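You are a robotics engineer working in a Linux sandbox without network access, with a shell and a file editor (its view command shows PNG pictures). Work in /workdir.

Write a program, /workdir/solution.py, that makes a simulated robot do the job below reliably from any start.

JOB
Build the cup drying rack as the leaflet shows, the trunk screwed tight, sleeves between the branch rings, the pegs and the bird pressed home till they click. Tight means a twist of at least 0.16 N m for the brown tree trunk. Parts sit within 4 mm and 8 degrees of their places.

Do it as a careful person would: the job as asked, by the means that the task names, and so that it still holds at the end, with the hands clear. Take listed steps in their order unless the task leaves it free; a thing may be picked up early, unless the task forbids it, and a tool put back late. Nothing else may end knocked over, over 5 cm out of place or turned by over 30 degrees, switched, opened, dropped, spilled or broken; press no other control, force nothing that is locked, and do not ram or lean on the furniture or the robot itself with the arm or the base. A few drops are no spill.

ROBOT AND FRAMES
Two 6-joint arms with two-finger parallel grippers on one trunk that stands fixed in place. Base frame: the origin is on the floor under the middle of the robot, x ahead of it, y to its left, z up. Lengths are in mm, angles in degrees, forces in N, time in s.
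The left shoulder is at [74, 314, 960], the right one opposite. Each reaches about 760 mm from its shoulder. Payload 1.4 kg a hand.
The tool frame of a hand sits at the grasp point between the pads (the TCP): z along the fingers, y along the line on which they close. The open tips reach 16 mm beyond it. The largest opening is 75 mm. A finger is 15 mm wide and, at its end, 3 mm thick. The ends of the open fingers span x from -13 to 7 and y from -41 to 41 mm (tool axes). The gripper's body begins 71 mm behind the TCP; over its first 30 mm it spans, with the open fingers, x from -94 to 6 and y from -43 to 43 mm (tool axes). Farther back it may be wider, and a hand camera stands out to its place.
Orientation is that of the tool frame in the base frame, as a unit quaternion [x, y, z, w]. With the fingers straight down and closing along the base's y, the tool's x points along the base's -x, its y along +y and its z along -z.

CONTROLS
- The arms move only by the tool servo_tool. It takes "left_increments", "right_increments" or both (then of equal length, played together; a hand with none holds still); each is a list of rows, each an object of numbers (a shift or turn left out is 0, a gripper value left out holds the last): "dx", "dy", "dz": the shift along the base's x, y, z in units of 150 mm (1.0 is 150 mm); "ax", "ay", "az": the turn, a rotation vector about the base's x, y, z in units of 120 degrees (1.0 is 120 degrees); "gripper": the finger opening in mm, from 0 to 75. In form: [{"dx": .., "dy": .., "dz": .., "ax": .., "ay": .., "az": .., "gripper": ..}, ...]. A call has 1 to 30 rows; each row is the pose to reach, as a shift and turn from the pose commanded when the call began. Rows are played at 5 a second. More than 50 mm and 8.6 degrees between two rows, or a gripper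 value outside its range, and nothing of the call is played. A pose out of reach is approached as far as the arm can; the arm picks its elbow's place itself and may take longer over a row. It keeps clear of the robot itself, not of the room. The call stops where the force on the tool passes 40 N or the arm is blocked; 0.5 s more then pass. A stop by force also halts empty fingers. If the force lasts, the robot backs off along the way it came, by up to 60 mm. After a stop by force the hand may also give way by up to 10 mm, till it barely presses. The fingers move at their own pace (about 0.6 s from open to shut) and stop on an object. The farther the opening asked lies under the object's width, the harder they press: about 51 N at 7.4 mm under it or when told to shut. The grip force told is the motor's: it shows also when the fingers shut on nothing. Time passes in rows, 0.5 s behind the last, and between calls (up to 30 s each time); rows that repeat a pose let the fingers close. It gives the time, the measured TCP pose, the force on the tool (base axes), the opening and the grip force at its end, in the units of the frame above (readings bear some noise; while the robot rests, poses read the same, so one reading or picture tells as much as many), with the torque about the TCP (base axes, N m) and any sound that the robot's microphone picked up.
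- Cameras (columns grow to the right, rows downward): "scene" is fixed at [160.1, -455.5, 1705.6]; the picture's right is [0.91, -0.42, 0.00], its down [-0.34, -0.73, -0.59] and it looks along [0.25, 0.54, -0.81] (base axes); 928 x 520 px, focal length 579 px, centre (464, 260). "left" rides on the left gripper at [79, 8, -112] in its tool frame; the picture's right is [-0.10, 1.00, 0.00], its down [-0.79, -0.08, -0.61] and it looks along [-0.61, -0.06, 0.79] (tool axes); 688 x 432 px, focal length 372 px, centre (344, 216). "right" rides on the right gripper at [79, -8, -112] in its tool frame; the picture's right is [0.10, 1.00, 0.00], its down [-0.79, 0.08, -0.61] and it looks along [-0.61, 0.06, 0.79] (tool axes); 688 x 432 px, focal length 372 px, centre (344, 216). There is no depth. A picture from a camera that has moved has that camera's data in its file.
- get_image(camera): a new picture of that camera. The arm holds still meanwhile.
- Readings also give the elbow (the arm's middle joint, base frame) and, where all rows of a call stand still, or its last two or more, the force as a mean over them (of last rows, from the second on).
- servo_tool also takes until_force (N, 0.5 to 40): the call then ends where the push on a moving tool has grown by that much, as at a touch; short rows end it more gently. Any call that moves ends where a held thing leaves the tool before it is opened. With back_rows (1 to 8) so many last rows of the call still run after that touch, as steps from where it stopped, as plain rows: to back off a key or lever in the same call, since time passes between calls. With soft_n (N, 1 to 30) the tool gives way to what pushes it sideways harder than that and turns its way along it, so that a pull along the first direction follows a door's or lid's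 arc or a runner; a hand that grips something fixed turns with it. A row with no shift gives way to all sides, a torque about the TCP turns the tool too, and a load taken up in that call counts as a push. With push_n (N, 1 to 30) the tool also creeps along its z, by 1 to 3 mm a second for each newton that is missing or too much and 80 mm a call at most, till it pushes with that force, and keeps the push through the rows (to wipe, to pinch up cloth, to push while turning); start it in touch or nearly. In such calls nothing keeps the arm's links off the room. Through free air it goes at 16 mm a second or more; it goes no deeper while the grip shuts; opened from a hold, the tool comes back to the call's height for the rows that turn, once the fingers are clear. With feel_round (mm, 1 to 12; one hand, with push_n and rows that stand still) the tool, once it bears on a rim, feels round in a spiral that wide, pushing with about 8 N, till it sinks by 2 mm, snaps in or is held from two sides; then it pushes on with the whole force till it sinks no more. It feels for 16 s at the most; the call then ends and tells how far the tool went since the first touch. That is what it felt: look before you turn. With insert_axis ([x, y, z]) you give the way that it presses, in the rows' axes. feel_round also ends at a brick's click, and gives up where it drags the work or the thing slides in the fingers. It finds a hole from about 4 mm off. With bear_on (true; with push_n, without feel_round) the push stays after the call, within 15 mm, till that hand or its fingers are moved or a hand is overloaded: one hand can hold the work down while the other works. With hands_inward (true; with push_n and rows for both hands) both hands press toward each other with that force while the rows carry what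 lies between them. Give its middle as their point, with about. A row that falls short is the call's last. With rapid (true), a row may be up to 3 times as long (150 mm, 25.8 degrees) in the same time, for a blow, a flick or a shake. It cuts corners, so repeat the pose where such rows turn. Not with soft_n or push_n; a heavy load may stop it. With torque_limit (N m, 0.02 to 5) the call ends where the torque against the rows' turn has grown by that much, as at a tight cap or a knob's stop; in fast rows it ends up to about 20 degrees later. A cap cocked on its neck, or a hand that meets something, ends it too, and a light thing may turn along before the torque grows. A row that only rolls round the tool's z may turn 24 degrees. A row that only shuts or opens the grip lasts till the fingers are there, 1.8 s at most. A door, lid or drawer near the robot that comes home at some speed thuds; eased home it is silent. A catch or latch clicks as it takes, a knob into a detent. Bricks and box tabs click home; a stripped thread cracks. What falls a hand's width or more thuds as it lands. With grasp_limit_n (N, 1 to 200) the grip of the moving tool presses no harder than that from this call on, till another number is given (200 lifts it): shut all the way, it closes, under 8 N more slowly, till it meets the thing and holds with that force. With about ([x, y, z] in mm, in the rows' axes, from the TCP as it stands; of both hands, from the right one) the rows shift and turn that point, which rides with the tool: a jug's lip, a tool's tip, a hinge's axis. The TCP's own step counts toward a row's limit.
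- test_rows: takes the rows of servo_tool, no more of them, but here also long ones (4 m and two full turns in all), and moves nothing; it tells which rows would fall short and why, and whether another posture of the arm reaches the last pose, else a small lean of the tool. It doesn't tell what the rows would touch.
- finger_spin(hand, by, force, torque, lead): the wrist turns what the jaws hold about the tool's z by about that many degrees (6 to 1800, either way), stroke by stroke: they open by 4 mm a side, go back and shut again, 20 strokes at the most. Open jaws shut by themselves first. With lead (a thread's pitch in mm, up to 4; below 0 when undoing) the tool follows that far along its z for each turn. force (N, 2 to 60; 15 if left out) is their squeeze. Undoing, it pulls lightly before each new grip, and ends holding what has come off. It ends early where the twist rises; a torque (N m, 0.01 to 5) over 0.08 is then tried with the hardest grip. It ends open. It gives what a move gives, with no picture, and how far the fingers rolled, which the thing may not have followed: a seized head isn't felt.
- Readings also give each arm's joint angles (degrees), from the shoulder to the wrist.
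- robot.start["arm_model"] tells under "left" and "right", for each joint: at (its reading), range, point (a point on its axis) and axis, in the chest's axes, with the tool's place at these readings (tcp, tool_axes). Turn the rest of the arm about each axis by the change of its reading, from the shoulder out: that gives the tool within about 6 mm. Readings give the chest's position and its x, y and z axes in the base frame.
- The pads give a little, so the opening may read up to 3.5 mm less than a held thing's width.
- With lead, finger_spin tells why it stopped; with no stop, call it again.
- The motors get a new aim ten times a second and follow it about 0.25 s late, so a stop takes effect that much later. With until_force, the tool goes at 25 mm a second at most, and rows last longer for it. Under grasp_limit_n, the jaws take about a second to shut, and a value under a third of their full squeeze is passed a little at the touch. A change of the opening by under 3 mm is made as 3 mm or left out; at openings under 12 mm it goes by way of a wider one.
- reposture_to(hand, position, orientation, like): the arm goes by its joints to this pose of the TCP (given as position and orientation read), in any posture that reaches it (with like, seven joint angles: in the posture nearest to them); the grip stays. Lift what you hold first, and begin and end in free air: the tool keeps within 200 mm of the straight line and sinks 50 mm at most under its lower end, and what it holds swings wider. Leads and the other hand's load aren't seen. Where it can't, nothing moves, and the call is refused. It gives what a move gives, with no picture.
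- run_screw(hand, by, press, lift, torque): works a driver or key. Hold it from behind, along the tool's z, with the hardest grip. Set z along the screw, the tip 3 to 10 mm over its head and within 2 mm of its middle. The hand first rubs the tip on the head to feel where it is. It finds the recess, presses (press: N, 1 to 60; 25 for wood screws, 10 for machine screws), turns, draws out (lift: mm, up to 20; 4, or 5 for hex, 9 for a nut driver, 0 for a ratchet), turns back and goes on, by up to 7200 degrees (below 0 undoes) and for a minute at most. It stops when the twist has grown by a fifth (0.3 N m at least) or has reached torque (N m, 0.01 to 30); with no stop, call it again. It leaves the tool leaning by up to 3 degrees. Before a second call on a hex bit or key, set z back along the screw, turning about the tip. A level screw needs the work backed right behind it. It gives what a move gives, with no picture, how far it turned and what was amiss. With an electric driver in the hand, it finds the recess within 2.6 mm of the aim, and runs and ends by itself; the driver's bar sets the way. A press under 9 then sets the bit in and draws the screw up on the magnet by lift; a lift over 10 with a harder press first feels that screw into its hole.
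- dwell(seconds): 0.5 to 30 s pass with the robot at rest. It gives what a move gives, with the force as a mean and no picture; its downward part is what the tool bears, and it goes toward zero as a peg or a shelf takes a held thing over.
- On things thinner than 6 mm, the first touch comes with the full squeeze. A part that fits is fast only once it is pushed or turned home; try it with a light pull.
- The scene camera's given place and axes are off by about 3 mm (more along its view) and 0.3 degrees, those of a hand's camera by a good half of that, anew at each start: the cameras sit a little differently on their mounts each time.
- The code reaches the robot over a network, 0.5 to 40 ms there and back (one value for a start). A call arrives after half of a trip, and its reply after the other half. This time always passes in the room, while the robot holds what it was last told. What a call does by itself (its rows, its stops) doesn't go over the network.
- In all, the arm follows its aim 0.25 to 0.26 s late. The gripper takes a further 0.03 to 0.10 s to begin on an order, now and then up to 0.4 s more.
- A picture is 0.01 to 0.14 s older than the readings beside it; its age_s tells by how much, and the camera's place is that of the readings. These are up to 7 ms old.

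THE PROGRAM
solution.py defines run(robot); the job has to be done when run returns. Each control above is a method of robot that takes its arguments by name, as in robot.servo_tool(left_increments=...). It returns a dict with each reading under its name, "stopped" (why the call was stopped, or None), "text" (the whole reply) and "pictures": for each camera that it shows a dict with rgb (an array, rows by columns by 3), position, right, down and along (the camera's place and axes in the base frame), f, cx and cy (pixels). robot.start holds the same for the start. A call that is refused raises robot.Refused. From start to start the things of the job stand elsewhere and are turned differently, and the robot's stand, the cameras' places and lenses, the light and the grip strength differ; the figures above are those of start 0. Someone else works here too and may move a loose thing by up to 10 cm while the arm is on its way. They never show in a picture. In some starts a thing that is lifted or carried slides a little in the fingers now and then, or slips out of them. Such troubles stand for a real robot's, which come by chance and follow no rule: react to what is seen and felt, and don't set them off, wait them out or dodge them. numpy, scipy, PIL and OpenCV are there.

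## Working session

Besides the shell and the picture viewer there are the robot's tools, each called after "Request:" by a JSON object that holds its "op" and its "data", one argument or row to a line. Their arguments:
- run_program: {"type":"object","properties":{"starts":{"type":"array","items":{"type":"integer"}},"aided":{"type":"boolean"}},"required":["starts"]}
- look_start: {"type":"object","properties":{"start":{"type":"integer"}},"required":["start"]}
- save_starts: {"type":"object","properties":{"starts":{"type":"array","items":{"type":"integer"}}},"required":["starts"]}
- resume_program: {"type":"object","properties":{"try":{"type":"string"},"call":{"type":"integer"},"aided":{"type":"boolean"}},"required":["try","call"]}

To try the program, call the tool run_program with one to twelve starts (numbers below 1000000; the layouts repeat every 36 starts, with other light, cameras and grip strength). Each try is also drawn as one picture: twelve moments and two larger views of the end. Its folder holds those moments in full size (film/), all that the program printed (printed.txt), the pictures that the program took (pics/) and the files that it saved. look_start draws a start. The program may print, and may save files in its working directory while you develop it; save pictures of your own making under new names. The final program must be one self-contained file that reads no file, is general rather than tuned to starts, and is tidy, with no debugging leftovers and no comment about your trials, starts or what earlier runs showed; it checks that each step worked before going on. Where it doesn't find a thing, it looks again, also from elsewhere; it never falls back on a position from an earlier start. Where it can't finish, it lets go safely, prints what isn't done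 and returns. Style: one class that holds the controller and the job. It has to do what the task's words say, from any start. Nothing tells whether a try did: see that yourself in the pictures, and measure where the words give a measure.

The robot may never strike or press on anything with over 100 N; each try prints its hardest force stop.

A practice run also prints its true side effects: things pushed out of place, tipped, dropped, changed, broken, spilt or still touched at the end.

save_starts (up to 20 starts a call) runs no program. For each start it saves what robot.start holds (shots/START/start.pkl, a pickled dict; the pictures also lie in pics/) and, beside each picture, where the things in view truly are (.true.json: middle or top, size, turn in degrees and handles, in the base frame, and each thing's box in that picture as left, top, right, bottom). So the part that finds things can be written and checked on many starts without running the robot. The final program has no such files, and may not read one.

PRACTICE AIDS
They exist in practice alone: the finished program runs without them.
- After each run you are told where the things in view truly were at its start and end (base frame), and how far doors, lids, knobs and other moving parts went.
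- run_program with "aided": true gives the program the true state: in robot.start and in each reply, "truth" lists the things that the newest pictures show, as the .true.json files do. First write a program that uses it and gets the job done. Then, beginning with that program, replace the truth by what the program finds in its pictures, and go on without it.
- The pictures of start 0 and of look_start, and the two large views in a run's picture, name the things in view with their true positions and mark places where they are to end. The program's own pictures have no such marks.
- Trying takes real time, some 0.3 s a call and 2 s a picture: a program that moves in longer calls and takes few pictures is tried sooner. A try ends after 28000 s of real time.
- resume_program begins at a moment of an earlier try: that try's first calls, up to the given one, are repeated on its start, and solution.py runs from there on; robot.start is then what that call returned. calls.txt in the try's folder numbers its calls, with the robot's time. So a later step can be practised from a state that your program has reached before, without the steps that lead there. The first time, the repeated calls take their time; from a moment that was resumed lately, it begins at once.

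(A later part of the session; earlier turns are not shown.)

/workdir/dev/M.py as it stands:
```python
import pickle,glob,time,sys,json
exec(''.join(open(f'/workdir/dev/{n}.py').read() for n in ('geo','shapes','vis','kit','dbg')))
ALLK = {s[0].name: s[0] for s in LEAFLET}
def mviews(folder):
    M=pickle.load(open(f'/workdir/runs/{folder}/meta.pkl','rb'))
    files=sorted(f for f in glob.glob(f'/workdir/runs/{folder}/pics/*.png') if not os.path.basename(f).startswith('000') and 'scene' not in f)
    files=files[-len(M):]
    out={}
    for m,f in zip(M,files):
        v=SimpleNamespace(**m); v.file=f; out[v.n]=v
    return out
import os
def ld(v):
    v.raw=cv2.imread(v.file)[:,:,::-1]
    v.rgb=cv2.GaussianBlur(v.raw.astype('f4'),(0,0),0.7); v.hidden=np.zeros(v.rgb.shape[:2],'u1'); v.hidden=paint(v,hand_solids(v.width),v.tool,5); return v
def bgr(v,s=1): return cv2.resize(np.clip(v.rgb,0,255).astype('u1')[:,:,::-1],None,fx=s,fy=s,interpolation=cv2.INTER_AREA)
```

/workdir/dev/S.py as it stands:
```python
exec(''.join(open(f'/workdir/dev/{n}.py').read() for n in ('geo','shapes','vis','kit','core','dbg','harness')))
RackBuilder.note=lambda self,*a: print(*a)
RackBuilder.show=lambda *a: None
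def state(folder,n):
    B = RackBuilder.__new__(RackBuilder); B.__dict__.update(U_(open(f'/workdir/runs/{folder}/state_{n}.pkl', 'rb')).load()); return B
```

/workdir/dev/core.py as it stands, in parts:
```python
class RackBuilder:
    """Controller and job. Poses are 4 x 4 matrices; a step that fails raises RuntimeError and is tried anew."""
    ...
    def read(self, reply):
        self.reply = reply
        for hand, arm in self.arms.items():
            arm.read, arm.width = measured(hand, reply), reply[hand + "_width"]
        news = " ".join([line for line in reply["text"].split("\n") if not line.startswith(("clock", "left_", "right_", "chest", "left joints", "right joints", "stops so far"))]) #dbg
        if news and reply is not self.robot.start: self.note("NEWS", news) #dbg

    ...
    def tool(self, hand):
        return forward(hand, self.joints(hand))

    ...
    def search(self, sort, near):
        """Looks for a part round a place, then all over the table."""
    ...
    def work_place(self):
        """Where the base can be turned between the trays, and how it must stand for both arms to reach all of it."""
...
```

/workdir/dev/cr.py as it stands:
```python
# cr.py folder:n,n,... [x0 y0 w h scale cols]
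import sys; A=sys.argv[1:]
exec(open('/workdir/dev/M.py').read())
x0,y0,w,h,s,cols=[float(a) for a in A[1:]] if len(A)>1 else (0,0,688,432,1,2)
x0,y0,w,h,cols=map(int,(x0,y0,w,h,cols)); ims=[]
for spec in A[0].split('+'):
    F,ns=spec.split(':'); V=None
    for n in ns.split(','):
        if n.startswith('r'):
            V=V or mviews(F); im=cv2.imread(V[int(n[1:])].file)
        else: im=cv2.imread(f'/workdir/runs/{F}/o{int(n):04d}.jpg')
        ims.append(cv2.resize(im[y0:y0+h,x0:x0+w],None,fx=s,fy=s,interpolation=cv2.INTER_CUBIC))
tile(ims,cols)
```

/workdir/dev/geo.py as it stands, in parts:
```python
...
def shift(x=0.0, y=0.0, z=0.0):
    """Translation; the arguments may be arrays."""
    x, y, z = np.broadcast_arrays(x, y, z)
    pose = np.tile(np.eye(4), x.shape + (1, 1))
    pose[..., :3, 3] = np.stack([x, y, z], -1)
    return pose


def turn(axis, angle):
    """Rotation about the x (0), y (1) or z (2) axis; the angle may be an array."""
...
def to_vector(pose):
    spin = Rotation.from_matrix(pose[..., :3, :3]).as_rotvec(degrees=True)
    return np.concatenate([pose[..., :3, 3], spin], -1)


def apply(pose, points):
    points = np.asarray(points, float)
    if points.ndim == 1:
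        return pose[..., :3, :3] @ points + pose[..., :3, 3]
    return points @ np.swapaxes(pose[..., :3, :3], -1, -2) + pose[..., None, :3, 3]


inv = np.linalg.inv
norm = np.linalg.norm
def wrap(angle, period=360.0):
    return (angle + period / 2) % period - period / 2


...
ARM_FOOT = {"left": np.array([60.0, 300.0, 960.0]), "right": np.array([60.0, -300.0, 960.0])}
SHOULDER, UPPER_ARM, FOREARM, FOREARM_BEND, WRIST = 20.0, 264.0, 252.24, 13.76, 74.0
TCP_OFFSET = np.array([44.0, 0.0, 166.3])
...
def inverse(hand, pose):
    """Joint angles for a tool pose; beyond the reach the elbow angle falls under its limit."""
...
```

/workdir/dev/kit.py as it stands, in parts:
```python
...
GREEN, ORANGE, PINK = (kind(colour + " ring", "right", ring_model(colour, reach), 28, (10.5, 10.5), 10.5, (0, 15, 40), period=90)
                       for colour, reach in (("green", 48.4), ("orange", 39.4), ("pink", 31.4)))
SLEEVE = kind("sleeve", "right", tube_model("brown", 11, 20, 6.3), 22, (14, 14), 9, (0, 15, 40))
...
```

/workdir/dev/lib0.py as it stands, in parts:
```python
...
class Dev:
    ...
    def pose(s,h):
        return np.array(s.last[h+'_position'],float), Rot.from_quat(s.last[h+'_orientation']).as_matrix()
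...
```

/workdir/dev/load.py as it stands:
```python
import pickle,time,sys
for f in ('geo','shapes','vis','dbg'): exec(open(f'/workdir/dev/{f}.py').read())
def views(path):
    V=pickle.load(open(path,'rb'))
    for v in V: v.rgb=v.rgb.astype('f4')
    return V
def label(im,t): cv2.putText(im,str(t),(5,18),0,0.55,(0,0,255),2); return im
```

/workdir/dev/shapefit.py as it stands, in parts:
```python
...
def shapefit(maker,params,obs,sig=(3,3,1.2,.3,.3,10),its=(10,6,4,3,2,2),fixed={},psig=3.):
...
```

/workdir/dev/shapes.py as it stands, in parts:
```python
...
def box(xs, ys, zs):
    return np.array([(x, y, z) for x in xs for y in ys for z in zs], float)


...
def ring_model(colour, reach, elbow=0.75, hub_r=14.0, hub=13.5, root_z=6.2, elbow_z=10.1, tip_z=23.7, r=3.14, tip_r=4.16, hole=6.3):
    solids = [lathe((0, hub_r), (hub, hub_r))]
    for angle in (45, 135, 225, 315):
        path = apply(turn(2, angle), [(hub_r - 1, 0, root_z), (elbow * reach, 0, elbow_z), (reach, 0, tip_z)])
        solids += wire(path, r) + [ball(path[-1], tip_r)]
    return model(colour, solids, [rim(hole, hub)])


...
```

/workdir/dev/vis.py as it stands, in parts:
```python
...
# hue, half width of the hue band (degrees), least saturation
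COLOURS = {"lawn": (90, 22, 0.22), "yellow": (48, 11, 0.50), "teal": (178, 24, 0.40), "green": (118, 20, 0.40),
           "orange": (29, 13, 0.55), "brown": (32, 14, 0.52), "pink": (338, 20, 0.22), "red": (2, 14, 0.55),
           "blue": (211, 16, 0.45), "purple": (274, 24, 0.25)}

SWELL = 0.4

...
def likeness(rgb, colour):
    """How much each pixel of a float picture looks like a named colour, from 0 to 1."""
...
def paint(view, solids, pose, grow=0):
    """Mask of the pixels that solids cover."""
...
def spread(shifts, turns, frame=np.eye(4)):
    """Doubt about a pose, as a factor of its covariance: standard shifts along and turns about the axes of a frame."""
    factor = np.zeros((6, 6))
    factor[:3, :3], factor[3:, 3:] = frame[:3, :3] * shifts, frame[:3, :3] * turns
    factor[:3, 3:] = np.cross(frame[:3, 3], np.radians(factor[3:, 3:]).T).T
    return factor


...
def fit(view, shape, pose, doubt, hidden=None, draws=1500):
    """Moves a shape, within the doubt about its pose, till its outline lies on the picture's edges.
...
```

```bash
cd /workdir; python3 - <<'E'
import pickle
seen={}
for s in (40,43,48,49,52,64):
    T=pickle.load(open(f'runs/039_start{s}/truth.pkl','rb'))
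    for n,tr in T:
        for t in tr:
            if 'ring' in t['name'] or 'bird' in t['name']: seen.setdefault((t['name'],tuple(t['size'])),set()).add(s)
for k,v in seen.items(): print(k,v)
print(t)
E
cat dev/shapefit.py
```

```text
('large green branch ring', (74.0, 74.0, 26.0)) {64, 40, 43, 48, 49, 52}
('medium orange branch ring', (63.0, 63.0, 26.0)) {64, 40, 43, 48, 49, 52}
('small pink branch ring', (52.0, 52.0, 25.0)) {64, 40, 43, 48, 49, 52}
{'name': 'tall teal peg', 'centre': [414.0, 261.0, 807.0], 'size': [15.0, 15.0, 106.0], 'yaw': 25.0, 'tilt': 0, 'foot_top_z': [754.0, 860.0]}
exec(open('/workdir/dev/load.py').read())
def tagged(view,shape,pose,hidden):
    # outline with vertex indices and weights
    allv=np.vstack(shape.solids); out=[]
    P,N=outline(view,shape,pose,hidden)
    to=inv(view.pose)@pose; rows=[]; base=0; pts=[]
    for solid in shape.solids:
        flat=pixels(view,apply(to,solid)); hull=cv2.convexHull(flat.astype('f4'),returnPoints=False).ravel(); fo=np.roll(hull,-1)
        side=flat[fo]-flat[hull]; length=norm(side,axis=1)+1e-9; ends=np.cumsum(length); along=np.arange(1.,ends[-1],max(2.5,ends[-1]/200)); k=np.searchsorted(ends,along)
        part=1-(ends[k]-along)/length[k]; rows.append(np.c_[hull[k]+base,fo[k]+base,part]); base+=len(solid)
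    m=len(shape.marks); rows.append(np.c_[base+np.arange(m),base+np.arange(m),np.zeros(m)]); rows=np.vstack(rows)
    Q=pts_of(shape,rows); idx=np.array([np.argmin(norm(Q-p,axis=1)) for p in P],int)
    return rows[idx],N
def pts_of(shape,rows):
    A=np.vstack(shape.solids+[shape.marks[:,:3]]); return A[rows[:,0].astype(int)]*(1-rows[:,2:])+A[rows[:,1].astype(int)]*rows[:,2:]
def shapefit(maker,params,obs,sig=(3,3,1.2,.3,.3,10),its=(10,6,4,3,2,2),fixed={},psig=3.):
    names=list(params); x=np.array([params[n] for n in names],float); x0=x.copy(); n=len(x); S=np.array(sig,float)
    mk=lambda x:maker(**dict(zip(names,x)),**fixed)
    st=[]
    for o in obs:
        v,T=o[:2]; hid=o[2] if len(o)>2 else v.hidden
        r=fit(v,mk(x),T,spread(np.array(S[:3])*[1.5,1.5,1],S[3:]),hid,draws=4000); st.append(to_vector(inv(T)@r.pose)/S)
    z=np.r_[x,np.ravel(st)]
    for reach in its:
        data=[]
        for j,o in enumerate(obs):
            v,T=o[:2]; hid=o[2] if len(o)>2 else v.hidden
            pose=T@to_pose(z[n+6*j:n+6*j+6]*S); sh=mk(z[:n]); rows,N=tagged(v,sh,pose,hid); f=project(v,apply(pose,pts_of(sh,rows)))
            of,w=find_edges(v,f,N,reach,sh.colour,3); k=(w*np.exp(-.5*(of/reach*1.3)**2)).argmax(1); i=np.arange(len(k)); data.append((rows,N,f+N*of[i,k][:,None],np.sqrt(w[i,k])))
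        def fun(z):
            sh=mk(z[:n]); o=[(z[:n]-x0)/psig*.3,z[n:]*.7]
            for j,(rows,N,e,w) in enumerate(data):
                v,T=obs[j][:2]; o.append(w*((project(v,apply(T@to_pose(z[n+6*j:n+6*j+6]*S),pts_of(sh,rows)))-e)*N).sum(1))
            return np.concatenate(o)
        r=least_squares(fun,z,loss='cauchy',f_scale=reach/3.5,max_nfev=12); z=r.x
    print({k:round(float(v),2) for k,v in zip(names,z)},'med',np.median(abs(r.fun)).round(2))
    poses=[obs[j][1]@to_pose(z[n+6*j:n+6*j+6]*S) for j in range(len(obs))]
    print('    ',[np.round(to_vector(p)[[0,1,2]],1).tolist()+[round(float(yaw_of(p)))] for p in poses])
    return [overlay(o[0],[(mk(z[:n]),p)],2,(460,400),o[2] if len(o)>2 else None) for o,p in zip(obs,poses)]
def seed(v,px,z,yaw=0,z0=749):
    p=on_level(v,px,z0+z); return shift(p[0],p[1],z0)@turn(2,yaw)
```

```bash
cd /workdir; cat > dev/g1.py <<'E'
exec(open('/workdir/dev/M.py').read())
src=open('/workdir/dev/shapefit.py').read().split('\n',1)[1]; exec(src)
import re
def mv(folder):
    M=pickle.load(open(f'/workdir/runs/{folder}/meta.pkl','rb'))
    files=sorted(f for f in glob.glob(f'/workdir/runs/{folder}/pics/*.png') if not os.path.basename(f).startswith('000') and 'scene' not in f)
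    return M,files
for s in (40,64):
    M,f=mv(f'039_start{s}'); print(len(M),len(f),f[:2],f[-1],M[0]['n'],M[-1]['n'])
E
python3 dev/g1.py; tail -3 runs/039_start64/log.txt | cut -c1-200; ls runs/039_start64/pics | wc -l; df -h /workdir | tail -1
```

```text
177 177 ['/workdir/runs/039_start40/pics/004_left.png', '/workdir/runs/039_start40/pics/006_left.png'] /workdir/runs/039_start40/pics/782_right.png 3 724
296 296 ['/workdir/runs/039_start64/pics/004_left.png', '/workdir/runs/039_start64/pics/006_left.png'] /workdir/runs/039_start64/pics/998_right.png 3 1397
    raise RuntimeError(f"a pose is out of the {hand} arm's reach")
RuntimeError: a pose is out of the right arm's reach

598
/dev/vda        252G  4.9G   77G   7% /
```

```bash
cd /workdir; python3 - <<'E'
s=open('dev/M.py').read()
s=s.replace("files=sorted(f for f in glob.glob(f'/workdir/runs/{folder}/pics/*.png') if not os.path.basename(f).startswith('000') and 'scene' not in f)","files=sorted((f for f in glob.glob(f'/workdir/runs/{folder}/pics/*.png') if not os.path.basename(f).startswith('000') and 'scene' not in f),key=lambda f:int(os.path.basename(f).split('_')[0]))")
open('dev/M.py','w').write(s)
E
cat > dev/g1.py <<'E'
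exec(open('/workdir/dev/M.py').read())
import re
# hue of the green ring
for s,n in ((40,565),(52,513),(43,576),(64,548),(49,760),(48,947),(45,1083),(62,1082)):
    V=mviews(f'039_start{s}'); ns=sorted(V); v=ld(V[n]); g=V[ns[ns.index(n)+1]].grasp
    m=paint(v,GREEN.shape.solids,v.tool@g)&(v.hidden==0); m=cv2.erode(m.astype('u1'),np.ones((4,4),'u1'))>0
    hsv=cv2.cvtColor(v.rgb,cv2.COLOR_RGB2HSV)[m]
    v2=ld(V[ns[ns.index(n)+1]]); mb=paint(v2,[box((-120,120),(-80,80),(0,))],v2.base)&(v2.hidden==0); hb=cv2.cvtColor(v2.rgb,cv2.COLOR_RGB2HSV)[mb>0]
    print(s,'H',np.percentile(hsv[:,0],[5,25,50,75,95]).round(),'S',np.percentile(hsv[:,1],[5,50]).round(2),'V',np.percentile(hsv[:,2],[5,25,50]).round(),'base H',np.percentile(hb[:,0],[25,50,75]).round(),np.median(hb[:,1]).round(2))
E
python3 dev/g1.py
```

```text
40 H [ 90.  96.  99. 102. 106.] S [0.67 0.87] V [30. 54. 67.] base H [ 45.  85. 116.] 0.73
52 H [ 90.  95.  98. 100. 105.] S [0.59 0.82] V [33. 69. 94.] base H [47. 78. 82.] 0.74
43 H [ 86.  94.  98. 102. 108.] S [0.56 0.83] V [19. 68. 80.] base H [46. 48. 88.] 0.75Traceback (most recent call last):
  File "/workdir/dev/g1.py", line 9, in <module>
    print(s,'H',np.percentile(hsv[:,0],[5,25,50,75,95]).round(),'S',np.percentile(hsv[:,1],[5,50]).round(2),'V',np.percentile(hsv[:,2],[5,25,50]).round(),'base H',np.percentile(hb[:,0],[25,50,75]).round(),np.median(hb[:,1]).round(2))
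                                                                                                                                                                   ~~~~~~~~~~~~~^^^^^^^^^^^^^^^^^^^^
    return _quantile_unchecked(
        a, q, axis, out, overwrite_input, method, keepdims, weights)
    return _ureduce(a,
                    func=_quantile_ureduce_func,
    ...<5 lines>...
                    overwrite_input=overwrite_input,
                    method=method)
    r = func(a, **kwargs)
    result = _quantile(arr,
                       quantiles=q,
    ...<2 lines>...
                       out=out,
                       weights=wgt)
    slices_having_nans = np.isnan(arr[-1, ...])
                                  ~~~^^^^^^^^^
IndexError: index -1 is out of bounds for axis 0 with size 0
```

```bash
cd /workdir; sed -i 's/"green": (118, 20, 0.40)/"green": (112, 28, 0.40)/' dev/vis.py; cat > dev/g1.py <<'E'
exec(open('/workdir/dev/M.py').read())
obs=[]
for s,n in ((40,565),(52,513),(43,576),(49,760),(48,947),(45,1083),(62,1082),(64,548)):
    V=mviews(f'039_start{s}'); ns=sorted(V); k=ns.index(n); obs.append((ld(V[n]),V[n].grasp,V[ns[k+1]].grasp if V[ns[k+1]].grasp is not None else V[n].grasp))
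for reach,el,ez,tz in ((48.4,.75,10.1,23.7),(47.4,.75,10.1,23.7),(47,.75,10.1,23.3),(46.5,.75,10.1,23.3),(47,.75,10.4,23.7),(47,.77,10.1,23.3)):
    sh=ring_model('green',reach,el,elbow_z=ez,tip_z=tz); out=[]
    for v,g0,g in obs:
        f=fit(v,sh,v.tool@g,spread((2.5,2.5,2.5),(3,3,2)),draws=4000); f=fit(v,sh,f.pose,spread(1.5,1.5))
        cam=v.pose[:3,3]; d=norm(f.pose[:3,3]-cam)-norm((v.tool@g0)[:3,3]-cam)
        out.append((f.share,d))
    out=np.array(out); print(reach,el,ez,tz,out[:,0].round(2),out[:,1].round(1),out.mean(0).round(2))
E
python3 dev/g1.py
```

```text
48.4 0.75 10.1 23.7 [0.9  0.93 0.9  0.92 0.93 0.83 0.95 0.85] [-1.6  1.4  3.9 -0.1  2.7 -1.2  3.5 -2.3] [0.9  0.79]
47.4 0.75 10.1 23.7 [0.94 0.93 0.94 0.95 0.97 0.9  0.96 0.82] [-4.4 -1.4  1.1 -2.9 -0.  -4.   0.6 -4.8] [ 0.93 -1.95]
47 0.75 10.1 23.3 [0.97 0.96 0.95 0.95 0.98 0.87 0.98 0.74] [-5.7 -2.7 -0.3 -4.2 -1.3 -5.4 -0.7 -5. ] [ 0.93 -3.16]
46.5 0.75 10.1 23.3 [0.92 0.93 0.96 0.88 0.93 0.85 0.98 0.82] [-7.  -4.1 -1.7 -5.5 -2.8 -6.8 -2.2 -7.4] [ 0.91 -4.67]
47 0.75 10.4 23.7 [0.97 0.95 0.94 0.94 0.98 0.83 1.   0.83] [-5.5 -2.5 -0.  -4.  -1.1 -5.2 -0.5 -5.8] [ 0.93 -3.08]
47 0.77 10.1 23.3 [0.88 0.89 0.89 0.86 0.87 0.88 0.95 0.72] [-5.1 -2.4  0.1 -3.7 -0.9 -4.7 -0.5 -4.8] [ 0.87 -2.75]
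```

```bash
cd /workdir; sed -i 's/("green", 48.4)/("green", 47.0)/' dev/kit.py; cat > dev/g2.py <<'E'
exec(open('/workdir/dev/M.py').read())
R={}
for F in sorted(glob.glob('/workdir/runs/03[6-9]_start*')):
    F=os.path.basename(F)
    try: V=mviews(F)
    except Exception: continue
    cnt={}
    for n,v in V.items():
        if v.kind and v.grasp is not None:
            cnt[v.kind]=cnt.get(v.kind,0)+1
            if cnt[v.kind] not in (2,3): continue
            k=ALLK[v.kind]; ld(v)
            m=paint(v,k.shape.solids,v.tool@v.grasp)&(v.hidden==0); m=cv2.erode(m.astype('u1'),np.ones((5,5),'u1'))>0
            if m.sum()<100: continue
            hsv=cv2.cvtColor(v.rgb,cv2.COLOR_RGB2HSV)[m]; c=k.shape.colour; mid=COLOURS.get(c,(0,))[0]
            R.setdefault(v.kind,[]).append([*(mid+np.percentile(wrap(hsv[:,0]-mid),[10,50,90])),*np.percentile(hsv[:,1],[10,50,90]),*np.percentile(hsv[:,2],[10,50]),likeness(v.rgb,c)[m].mean()])
for k,r in R.items():
    r=np.array(r); print(k,len(r),COLOURS.get(ALLK[k].shape.colour),'H10 min %.0f med %.0f | H50 %.0f..%.0f | H90 max %.0f med %.0f'%(np.percentile(r[:,0],5),np.median(r[:,0]),*np.percentile(r[:,1],[3,97]),np.percentile(r[:,2],95),np.median(r[:,2])),'S10 %.2f S50 %.2f..%.2f'%(np.percentile(r[:,3],5),*np.percentile(r[:,4],[3,97])),'V10 %.0f V50 %.0f'%(np.percentile(r[:,6],5),np.percentile(r[:,7],5)),'like',np.percentile(r[:,8],[0,10,50]).round(2))
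E
python3 dev/g2.py
```

```text
trunk 40 (32, 14, 0.52) H10 min 28 med 30 | H50 31..38 | H90 max 44 med 39 S10 0.62 S50 0.71..0.86 V10 38 V50 90 like [0.87 0.9  0.93]
yellow peg 34 (48, 11, 0.5) H10 min 45 med 48 | H50 47..53 | H90 max 55 med 52 S10 0.88 S50 0.94..0.97 V10 80 V50 118 like [0.98 0.99 1.  ]
teal peg 34 (178, 24, 0.4) H10 min 156 med 166 | H50 164..175 | H90 max 178 med 173 S10 0.63 S50 0.73..0.84 V10 19 V50 81 like [0.75 0.82 0.97]
hoop 34 None H10 min -24 med 26 | H50 11..57 | H90 max 84 med 60 S10 0.01 S50 0.05..0.24 V10 30 V50 120 like [0.2  0.84 0.91]
holder 46 (211, 16, 0.45) H10 min 194 med 201 | H50 200..211 | H90 max 227 med 220 S10 0.28 S50 0.75..0.91 V10 22 V50 68 like [0.67 0.75 0.84]
green ring 32 (112, 28, 0.4) H10 min 30 med 86 | H50 92..108 | H90 max 145 med 105 S10 0.21 S50 0.62..0.90 V10 25 V50 63 like [0.45 0.54 0.81]
sleeve 30 (32, 14, 0.52) H10 min 17 med 24 | H50 30..35 | H90 max 36 med 34 S10 0.65 S50 0.71..0.89 V10 16 V50 74 like [0.79 0.8  0.84]
orange ring 32 (29, 13, 0.55) H10 min 23 med 26 | H50 28..31 | H90 max 33 med 31 S10 0.78 S50 0.92..0.98 V10 52 V50 113 like [0.93 0.94 0.97]
pink ring 32 (338, 20, 0.22) H10 min 339 med 345 | H50 340..358 | H90 max 387 med 356 S10 0.25 S50 0.45..0.59 V10 41 V50 100 like [0.48 0.6  0.91]
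bird 20 (2, 14, 0.55) H10 min 2 med 3 | H50 5..9 | H90 max 14 med 12 S10 0.80 S50 0.90..0.97 V10 31 V50 86 like [0.8  0.86 0.93]
```

```bash
cd /workdir; python3 - <<'E'
s=open('dev/vis.py').read()
a=s.index('COLOURS = {'); b=s.index('SWELL = 0.4')
s=s[:a]+'''COLOURS = {"lawn": (90, 22, 0.22), "yellow": (49, 11, 0.50), "teal": (173, 24, 0.40), "green": (110, 27, 0.40),
           "orange": (29, 13, 0.55), "brown": (33, 14, 0.52), "pink": (346, 22, 0.22), "red": (4, 14, 0.55),
           "blue": (209, 18, 0.45), "purple": (274, 24, 0.25)}
SWELL = 0.4  # pixels by which blur may swell an outline'''+s[b+len('SWELL = 0.4'):]
open('dev/vis.py','w').write(s)
E
grep -n -E "haul|TROUBLE|NEWS|base off" runs/039_start38/log.txt | cut -c1-220 | head -40; grep -n -E "route|TROUBLE|NEWS|CHECKPOINT step" runs/039_start62/log.txt | cut -c1-200 | sed -n 1,60p | grep -v snap | head -40
```

```text
14:  35 base off [-81.74 -21.53   0.  ] -142.1473714275769
15:  35 haul left 25 of 25 tilt 25
16:  44 hauled, off by [ 0.6 -2.6  4.2 -0.1  1.2  2.7]
18:  48 base off [0.29 1.72 0.  ] -2.224562068410876
52: 138 NEWS right hand out of reach, approached as far as the arm can: row 1 (row 1: the arm can't take that pose from this posture; short by 0.0 mm and 3.0 degrees)
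54: 138 TROUBLE the right arm stopped short (out of reach)
58: 143 base off [10.92 -1.49  0.  ] 4.23031269810275
63: 156 NEWS right hand out of reach, approached as far as the arm can: row 1 (row 1: the arm can't take that pose from this posture; short by 0.0 mm and 3.0 degrees)
65: 156 TROUBLE the right arm stopped short (out of reach)
69: 161 base off [18.4 -6.4  0. ] 8.851837961964605
88: 200 NEWS heard: snap
104: 224 NEWS heard: snap
120: 250 NEWS heard: snap
137: 277 NEWS heard: snap
155: 313 NEWS heard: snap
173: 343 NEWS heard: snap
190: 375 NEWS heard: snap
208: 402 NEWS heard: snap
279: 534 TROUBLE the holder was not where it had been
283: 538 base off [ 41.76 -27.14   0.  ] 79.02080915587612
284: 538 haul right 15 of 15 tilt 15
285: 542 NEWS the right forearm leant on something, up to 10 N
286: 543 NEWS the right forearm leant on something, up to 10 N
287: 544 NEWS the right forearm leant on something, up to 11 N
288: 545 NEWS the right forearm leant on something, up to 11 N
290: 547 base off [ 46.78 -26.95   0.  ] 78.51236273445807
291: 547 haul right 15 of 15 tilt 15
292: 550 NEWS the right forearm leant on something, up to 7 N
293: 551 NEWS the right forearm leant on something, up to 14 N
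294: 552 NEWS the right forearm leant on something, up to 14 N
295: 553 NEWS the right forearm leant on something, up to 15 N
296: 554 NEWS the right forearm leant on something, up to 15 N
298: 556 base off [ 46.03 -26.92   0.  ] 78.48265955574277
299: 556 haul right 15 of 15 tilt 15
300: 559 NEWS the right forearm leant on something, up to 8 N
301: 560 NEWS the right forearm leant on something, up to 15 N
302: 561 NEWS the right forearm leant on something, up to 15 N
303: 562 NEWS the right forearm leant on something, up to 21 N
304: 563 NEWS the right forearm leant on something, up to 18 N
306: 565 base off [ 45.38 -27.6    0.  ] 78.39334240404673
19:  46 CHECKPOINT step 0 t=141
49: 129 CHECKPOINT step 1 t=418
65: 156 CHECKPOINT step 2 t=475
81: 183 CHECKPOINT step 3 t=529
97: 208 CHECKPOINT step 4 t=576
113: 233 CHECKPOINT step 5 t=624
131: 263 CHECKPOINT step 6 t=681
147: 286 CHECKPOINT step 7 t=731
163: 314 CHECKPOINT step 8 t=799
179: 338 CHECKPOINT step 9 t=854
186: 346 route 3 gap 0 0
188: 348 TROUBLE the base was not where it had been
190: 350 route 3 gap 8 8
195: 352 route 2 gap 10 13
257: 528 TROUBLE the hoop would not go in
259: 529 route 2 gap 11 12
264: 531 route 2 gap 12 13
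324: 686 TROUBLE the hoop would not go in
330: 689 route 2 gap 12 13
386: 804 TROUBLE the hoop would not go in
392: 807 route 2 gap 11 12
446: 935 TROUBLE the hoop would not go in
449: 935 route 3 gap 2 2
451: 942 CHECKPOINT step 10 t=2205
458: 951 TROUBLE the hoop was not where it had been
476: 978 CHECKPOINT step 11 t=2276
490:1003 CHECKPOINT step 12 t=2314
511:1046 CHECKPOINT step 13 t=2374
525:1074 CHECKPOINT step 14 t=2418
540:1100 CHECKPOINT step 15 t=2456
555:1132 CHECKPOINT step 16 t=2517
572:1159 CHECKPOINT step 17 t=2567
587:1184 CHECKPOINT step 18 t=2613
602:1211 CHECKPOINT step 19 t=2659
```

```bash
cd /workdir; cat > dev/g3.py <<'E'
exec(open('/workdir/dev/S.py').read())
B=state('039_start38',534); M=pickle.load(open('/workdir/runs/039_start38/meta.pkl','rb'))
for m in M:
    if 536<=m['n']<=548:
        j=inverse(m['hand'],m['tool']); b=m['base']; print(m['n'],j.round(),to_vector(b).round(),to_vector(inv(b)@m['tool']).round())
        sw,sh,el=j[:3]; e=shift(*ARM_FOOT['right'])@turn(2,sw)@shift(SHOULDER)@turn(1,sh)@shift(z=UPPER_ARM); p=e@turn(1,el-FOREARM_BEND)@shift(z=FOREARM); w=apply(m['tool'],-TCP_OFFSET)
        print('   elbow',apply(inv(b),e[:3,3]).round(),'pitch',apply(inv(b),p[:3,3]).round(),'yaw',apply(inv(b),w).round())
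E
python3 dev/g3.py; python3 dev/cr.py 039_start38:r537,r540,r546 0 0 688 432 0.8 3 2>&1 | tail -1; sed -n 283,290p runs/039_start38/log.txt | cut -c1-200; sed -n 538,546p runs/039_start38/calls.txt | cut -c1-200
```

```text
538 [44.  8. 94. 77. -0.  0.] [318. -56. 765.  -0.  -1. -42.] [  -5.  -89.  222.  121. -132.   -1.]
   elbow [ -18. -295.  458.] pitch [  2. -44. 462.] yaw [  1. -44. 388.]
540 [ 41.  19. 121.  39.  15.  82.] [319. -53. 765.   0.   0. -42.] [ 10. -50.  49.  -0. 165.  -1.]
   elbow [ -15. -251.  444.] pitch [ 10. -49. 295.] yaw [ 11. -48. 221.]
547 [44.  7. 97. 76.  1.  1.] [318. -54. 765.  -0.  -0. -42.] [  -3.  -95.  216. -122.  132.   -1.]
   elbow [ -20. -301.  458.] pitch [ -1. -49. 456.] yaw [ -2. -50. 382.]
KeyError: 537
 538 base off [ 41.76 -27.14   0.  ] 79.02080915587612
 538 haul right 15 of 15 tilt 15
 542 NEWS the right forearm leant on something, up to 10 N
 543 NEWS the right forearm leant on something, up to 10 N
 544 NEWS the right forearm leant on something, up to 11 N
 545 NEWS the right forearm leant on something, up to 11 N
 547 search base 0.98 122 [314.22 -53.05 765.19  -0.35   0.19 -41.24]
 547 base off [ 46.78 -26.95   0.  ] 78.51236273445807
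538 1072.3 s get_image
539 1078.1 s servo_tool
540 1078.2 s get_image
541 1079.9 s servo_tool
542 1082.1 s servo_tool
543 1083.6 s servo_tool
544 1085.1 s servo_tool
545 1087.6 s servo_tool
546 1092.2 s servo_tool
```

```bash
cd /workdir; ls runs/039_start38/film runs/039_start38 | head -40; grep -i -E "forearm|lean" runs/039_start38/printed.txt | head -3; python3 - <<'E'
import cv2,numpy as np,glob
fs=sorted(glob.glob('/workdir/runs/039_start38/film/*'))
print(len(fs),cv2.imread(fs[0]).shape)
E
```

```text
runs/039_start38:
calls.txt
film
film.png
log.txt
meta.pkl
o0003.jpg
o0014.jpg
o0024.jpg
o0026.jpg
o0028.jpg
o0031.jpg
o0033.jpg
o0035.jpg
o0048.jpg
o0051.jpg
o0057.jpg
o0065.jpg
o0071.jpg
o0073.jpg
o0077.jpg
o0089.jpg
o0097.jpg
o0115.jpg
o0133.jpg
o0143.jpg
o0148.jpg
o0161.jpg
o0166.jpg
o0179.jpg
o0182.jpg
o0188.jpg
o0190.jpg
o0194.jpg
o0199.jpg
o0204.jpg
o0206.jpg
o0212.jpg
o0214.jpg
o0218.jpg
12 (400, 640, 3)
```

View /workdir/start0/pics/000_scene.png

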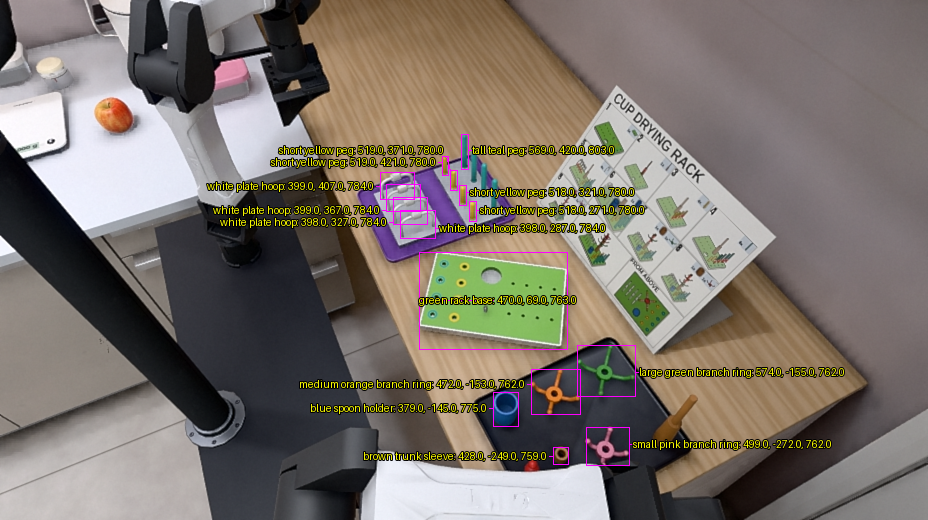

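```bash
cd /workdir; python3 - <<'E'
import cv2,numpy as np,glob
fs=sorted(glob.glob('/workdir/runs/039_start38/film/*')); print([f.split('/')[-1] for f in fs])
ims=[cv2.imread(fs[k]) for k in (1,3,7,8)]
cv2.imwrite('z.png',np.vstack([np.hstack(ims[:2]),np.hstack(ims[2:])]))
E
```

```text
['00_0s.png', '01_63s.png', '02_119s.png', '03_195s.png', '04_314s.png', '05_491s.png', '06_756s.png', '07_937s.png', '08_1157s.png', '09_1428s.png', '10_1760s.png', '11_1979s.png']
```

View /workdir/z.png

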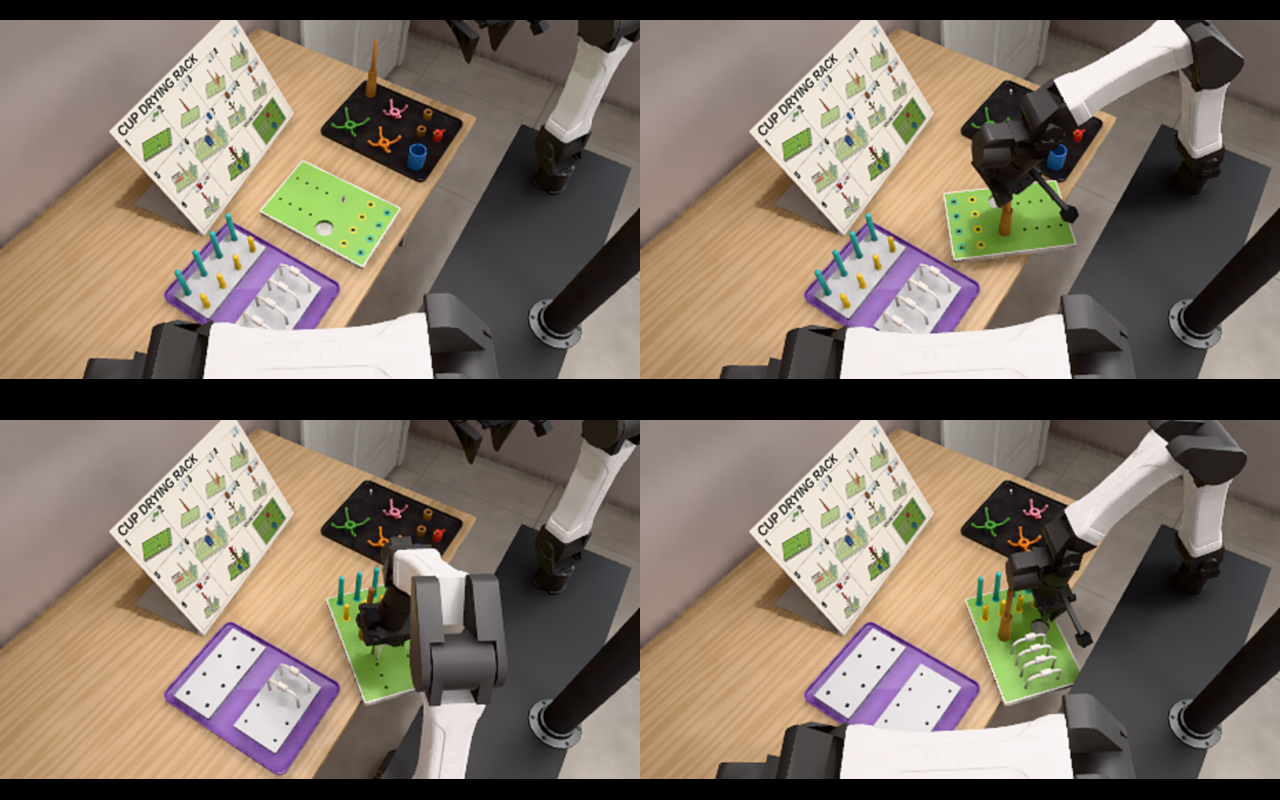

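```bash
cd /workdir; cat dev/lay.py; ls shots | wc -l; cat > dev/g3.py <<'E'
exec(open('/workdir/dev/S.py').read())
import re
RackBuilder.note=lambda *a:None
for F in sorted(glob.glob('/workdir/runs/03[6-9]_start*')):
    m=re.search(r'(\d+) CHECKPOINT surveyed',open(F+'/log.txt').read())
    if not m: continue
    F=os.path.basename(F); B=state(F,int(m[1])); g=B.work_place(); mid=[t[0,3] for t in B.trays.values()]
    print(F,int(F.split('start')[1])%36,'base0',to_vector(B.base)[[0,1,5]].round(),'trays',np.round(mid),'spot',to_vector(g)[[0,1,5]].round(),'corner',apply(g,box((-133,133),(-88,88),(0,)))[:,0].min().round())
E
python3 dev/g3.py
```

```text
import json,glob,numpy as np
def layout(n):
    th=[]
    for f in glob.glob(f'/workdir/shots/{n}/pics/*.true.json'):
        for t in json.load(open(f))['things']:
            if not any(t['name']==u['name'] and t['centre']==u['centre'] for u in th): th.append(t)
    return th
if __name__=='__main__':
  for n in range(36):
    th=layout(n); g=lambda s:[t for t in th if s in t['name']]
    f=lambda s:' '.join('%d,%d/%d'%(*t['centre'][:2],t['yaw']) for t in g(s)[:1]) or '-'
    hp=g('hoop'); 
    print(n,'base',f('base'),'| hoops',len(hp),np.mean([t['centre'][:2] for t in hp],0).round() if hp else '',hp[0]['yaw'] if hp else '','| holder',f('holder'),'| bird',f('bird'),'| trunk',f('tree'),'| green',f('green branch'))
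36
036_start11 11 base0 [486.  45. -81.] trays [538. 506.] spot [426.  38.  49.] corner 272.0
036_start14 14 base0 [451. 128. 106.] trays [466. 466.] spot [391. 122.  57.] corner 245.0
036_start16 16 base0 [ 405.  -91. -148.] trays [398. 414.] spot [338. -90.  36.] corner 179.0
036_start19 19 base0 [529.  49.  -3.] trays [534. 538.] spot [454.  82.  53.] corner 303.0
036_start2 2 base0 [452. -57. 179.] trays [454. 490.] spot [374. -82.  37.] corner 215.0
036_start4 4 base0 [367.   3.  -2.] trays [378. 378.] spot [378. -12.  44.] corner 221.0
036_start5 5 base0 [ 357.   61. -160.] trays [374. 350.] spot [390.  70.  52.] corner 239.0
036_start7 7 base0 [411.  67. 162.] trays [418. 434.] spot [393.  76.  52.] corner 242.0
037_start14 14 base0 [452. 129. 105.] trays [465. 453.] spot [388. 120.  57.] corner 241.0
037_start19 19 base0 [529.  50.  -3.] trays [528. 528.] spot [448.  84.  53.] corner 297.0
037_start6 6 base0 [422.  59.  25.] trays [405. 411.] spot [390.  58.  51.] corner 238.0
037_start8 8 base0 [ 501.   18. -170.] trays [462. 456.] spot [391.  30.  48.] corner 237.0
038_start14 14 base0 [452. 129. 106.] trays [465. 462.] spot [392. 124.  57.] corner 246.0
038_start19 19 base0 [530.  50.  -3.] trays [528. 534.] spot [448.  84.  53.] corner 297.0
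038_start4 4 base0 [367.   3.  -2.] trays [375. 372.] spot [377. -14.  44.] corner 220.0
038_start8 8 base0 [ 501.   18. -170.] trays [462. 459.] spot [389.  28.  48.] corner 234.0
039_start38 2 base0 [452. -58. 179.] trays [450. 483.] spot [370. -80.  37.] corner 211.0
039_start40 4 base0 [367.   3.  -3.] trays [375. 375.] spot [380. -12.  44.] corner 223.0
039_start43 7 base0 [410.  65. 162.] trays [411. 432.] spot [391.  72.  52.] corner 240.0
039_start45 9 base0 [398. 125. -92.] trays [402. 399.] spot [389. 124.  57.] corner 243.0
039_start48 12 base0 [529.  73.  30.] trays [537. 498.] spot [418.  74.  52.] corner 267.0
039_start49 13 base0 [524.  31. 167.] trays [510. 531.] spot [430.  26.  47.] corner 275.0
039_start50 14 base0 [452. 128. 106.] trays [465. 462.] spot [392. 120.  57.] corner 245.0
039_start52 16 base0 [ 406.  -90. -148.] trays [399. 414.] spot [339. -88.  36.] corner 180.0
039_start55 19 base0 [529.  51.  -3.] trays [528. 531.] spot [448.  82.  53.] corner 297.0
039_start57 21 base0 [513.  41.  12.] trays [504. 510.] spot [424.  70.  52.] corner 272.0
039_start62 26 base0 [369.  23.  81.] trays [363. 360.] spot [390.  24.  47.] corner 235.0
039_start64 28 base0 [406. 116. -74.] trays [468. 462.] spot [392. 128.  57.] corner 246.0
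```

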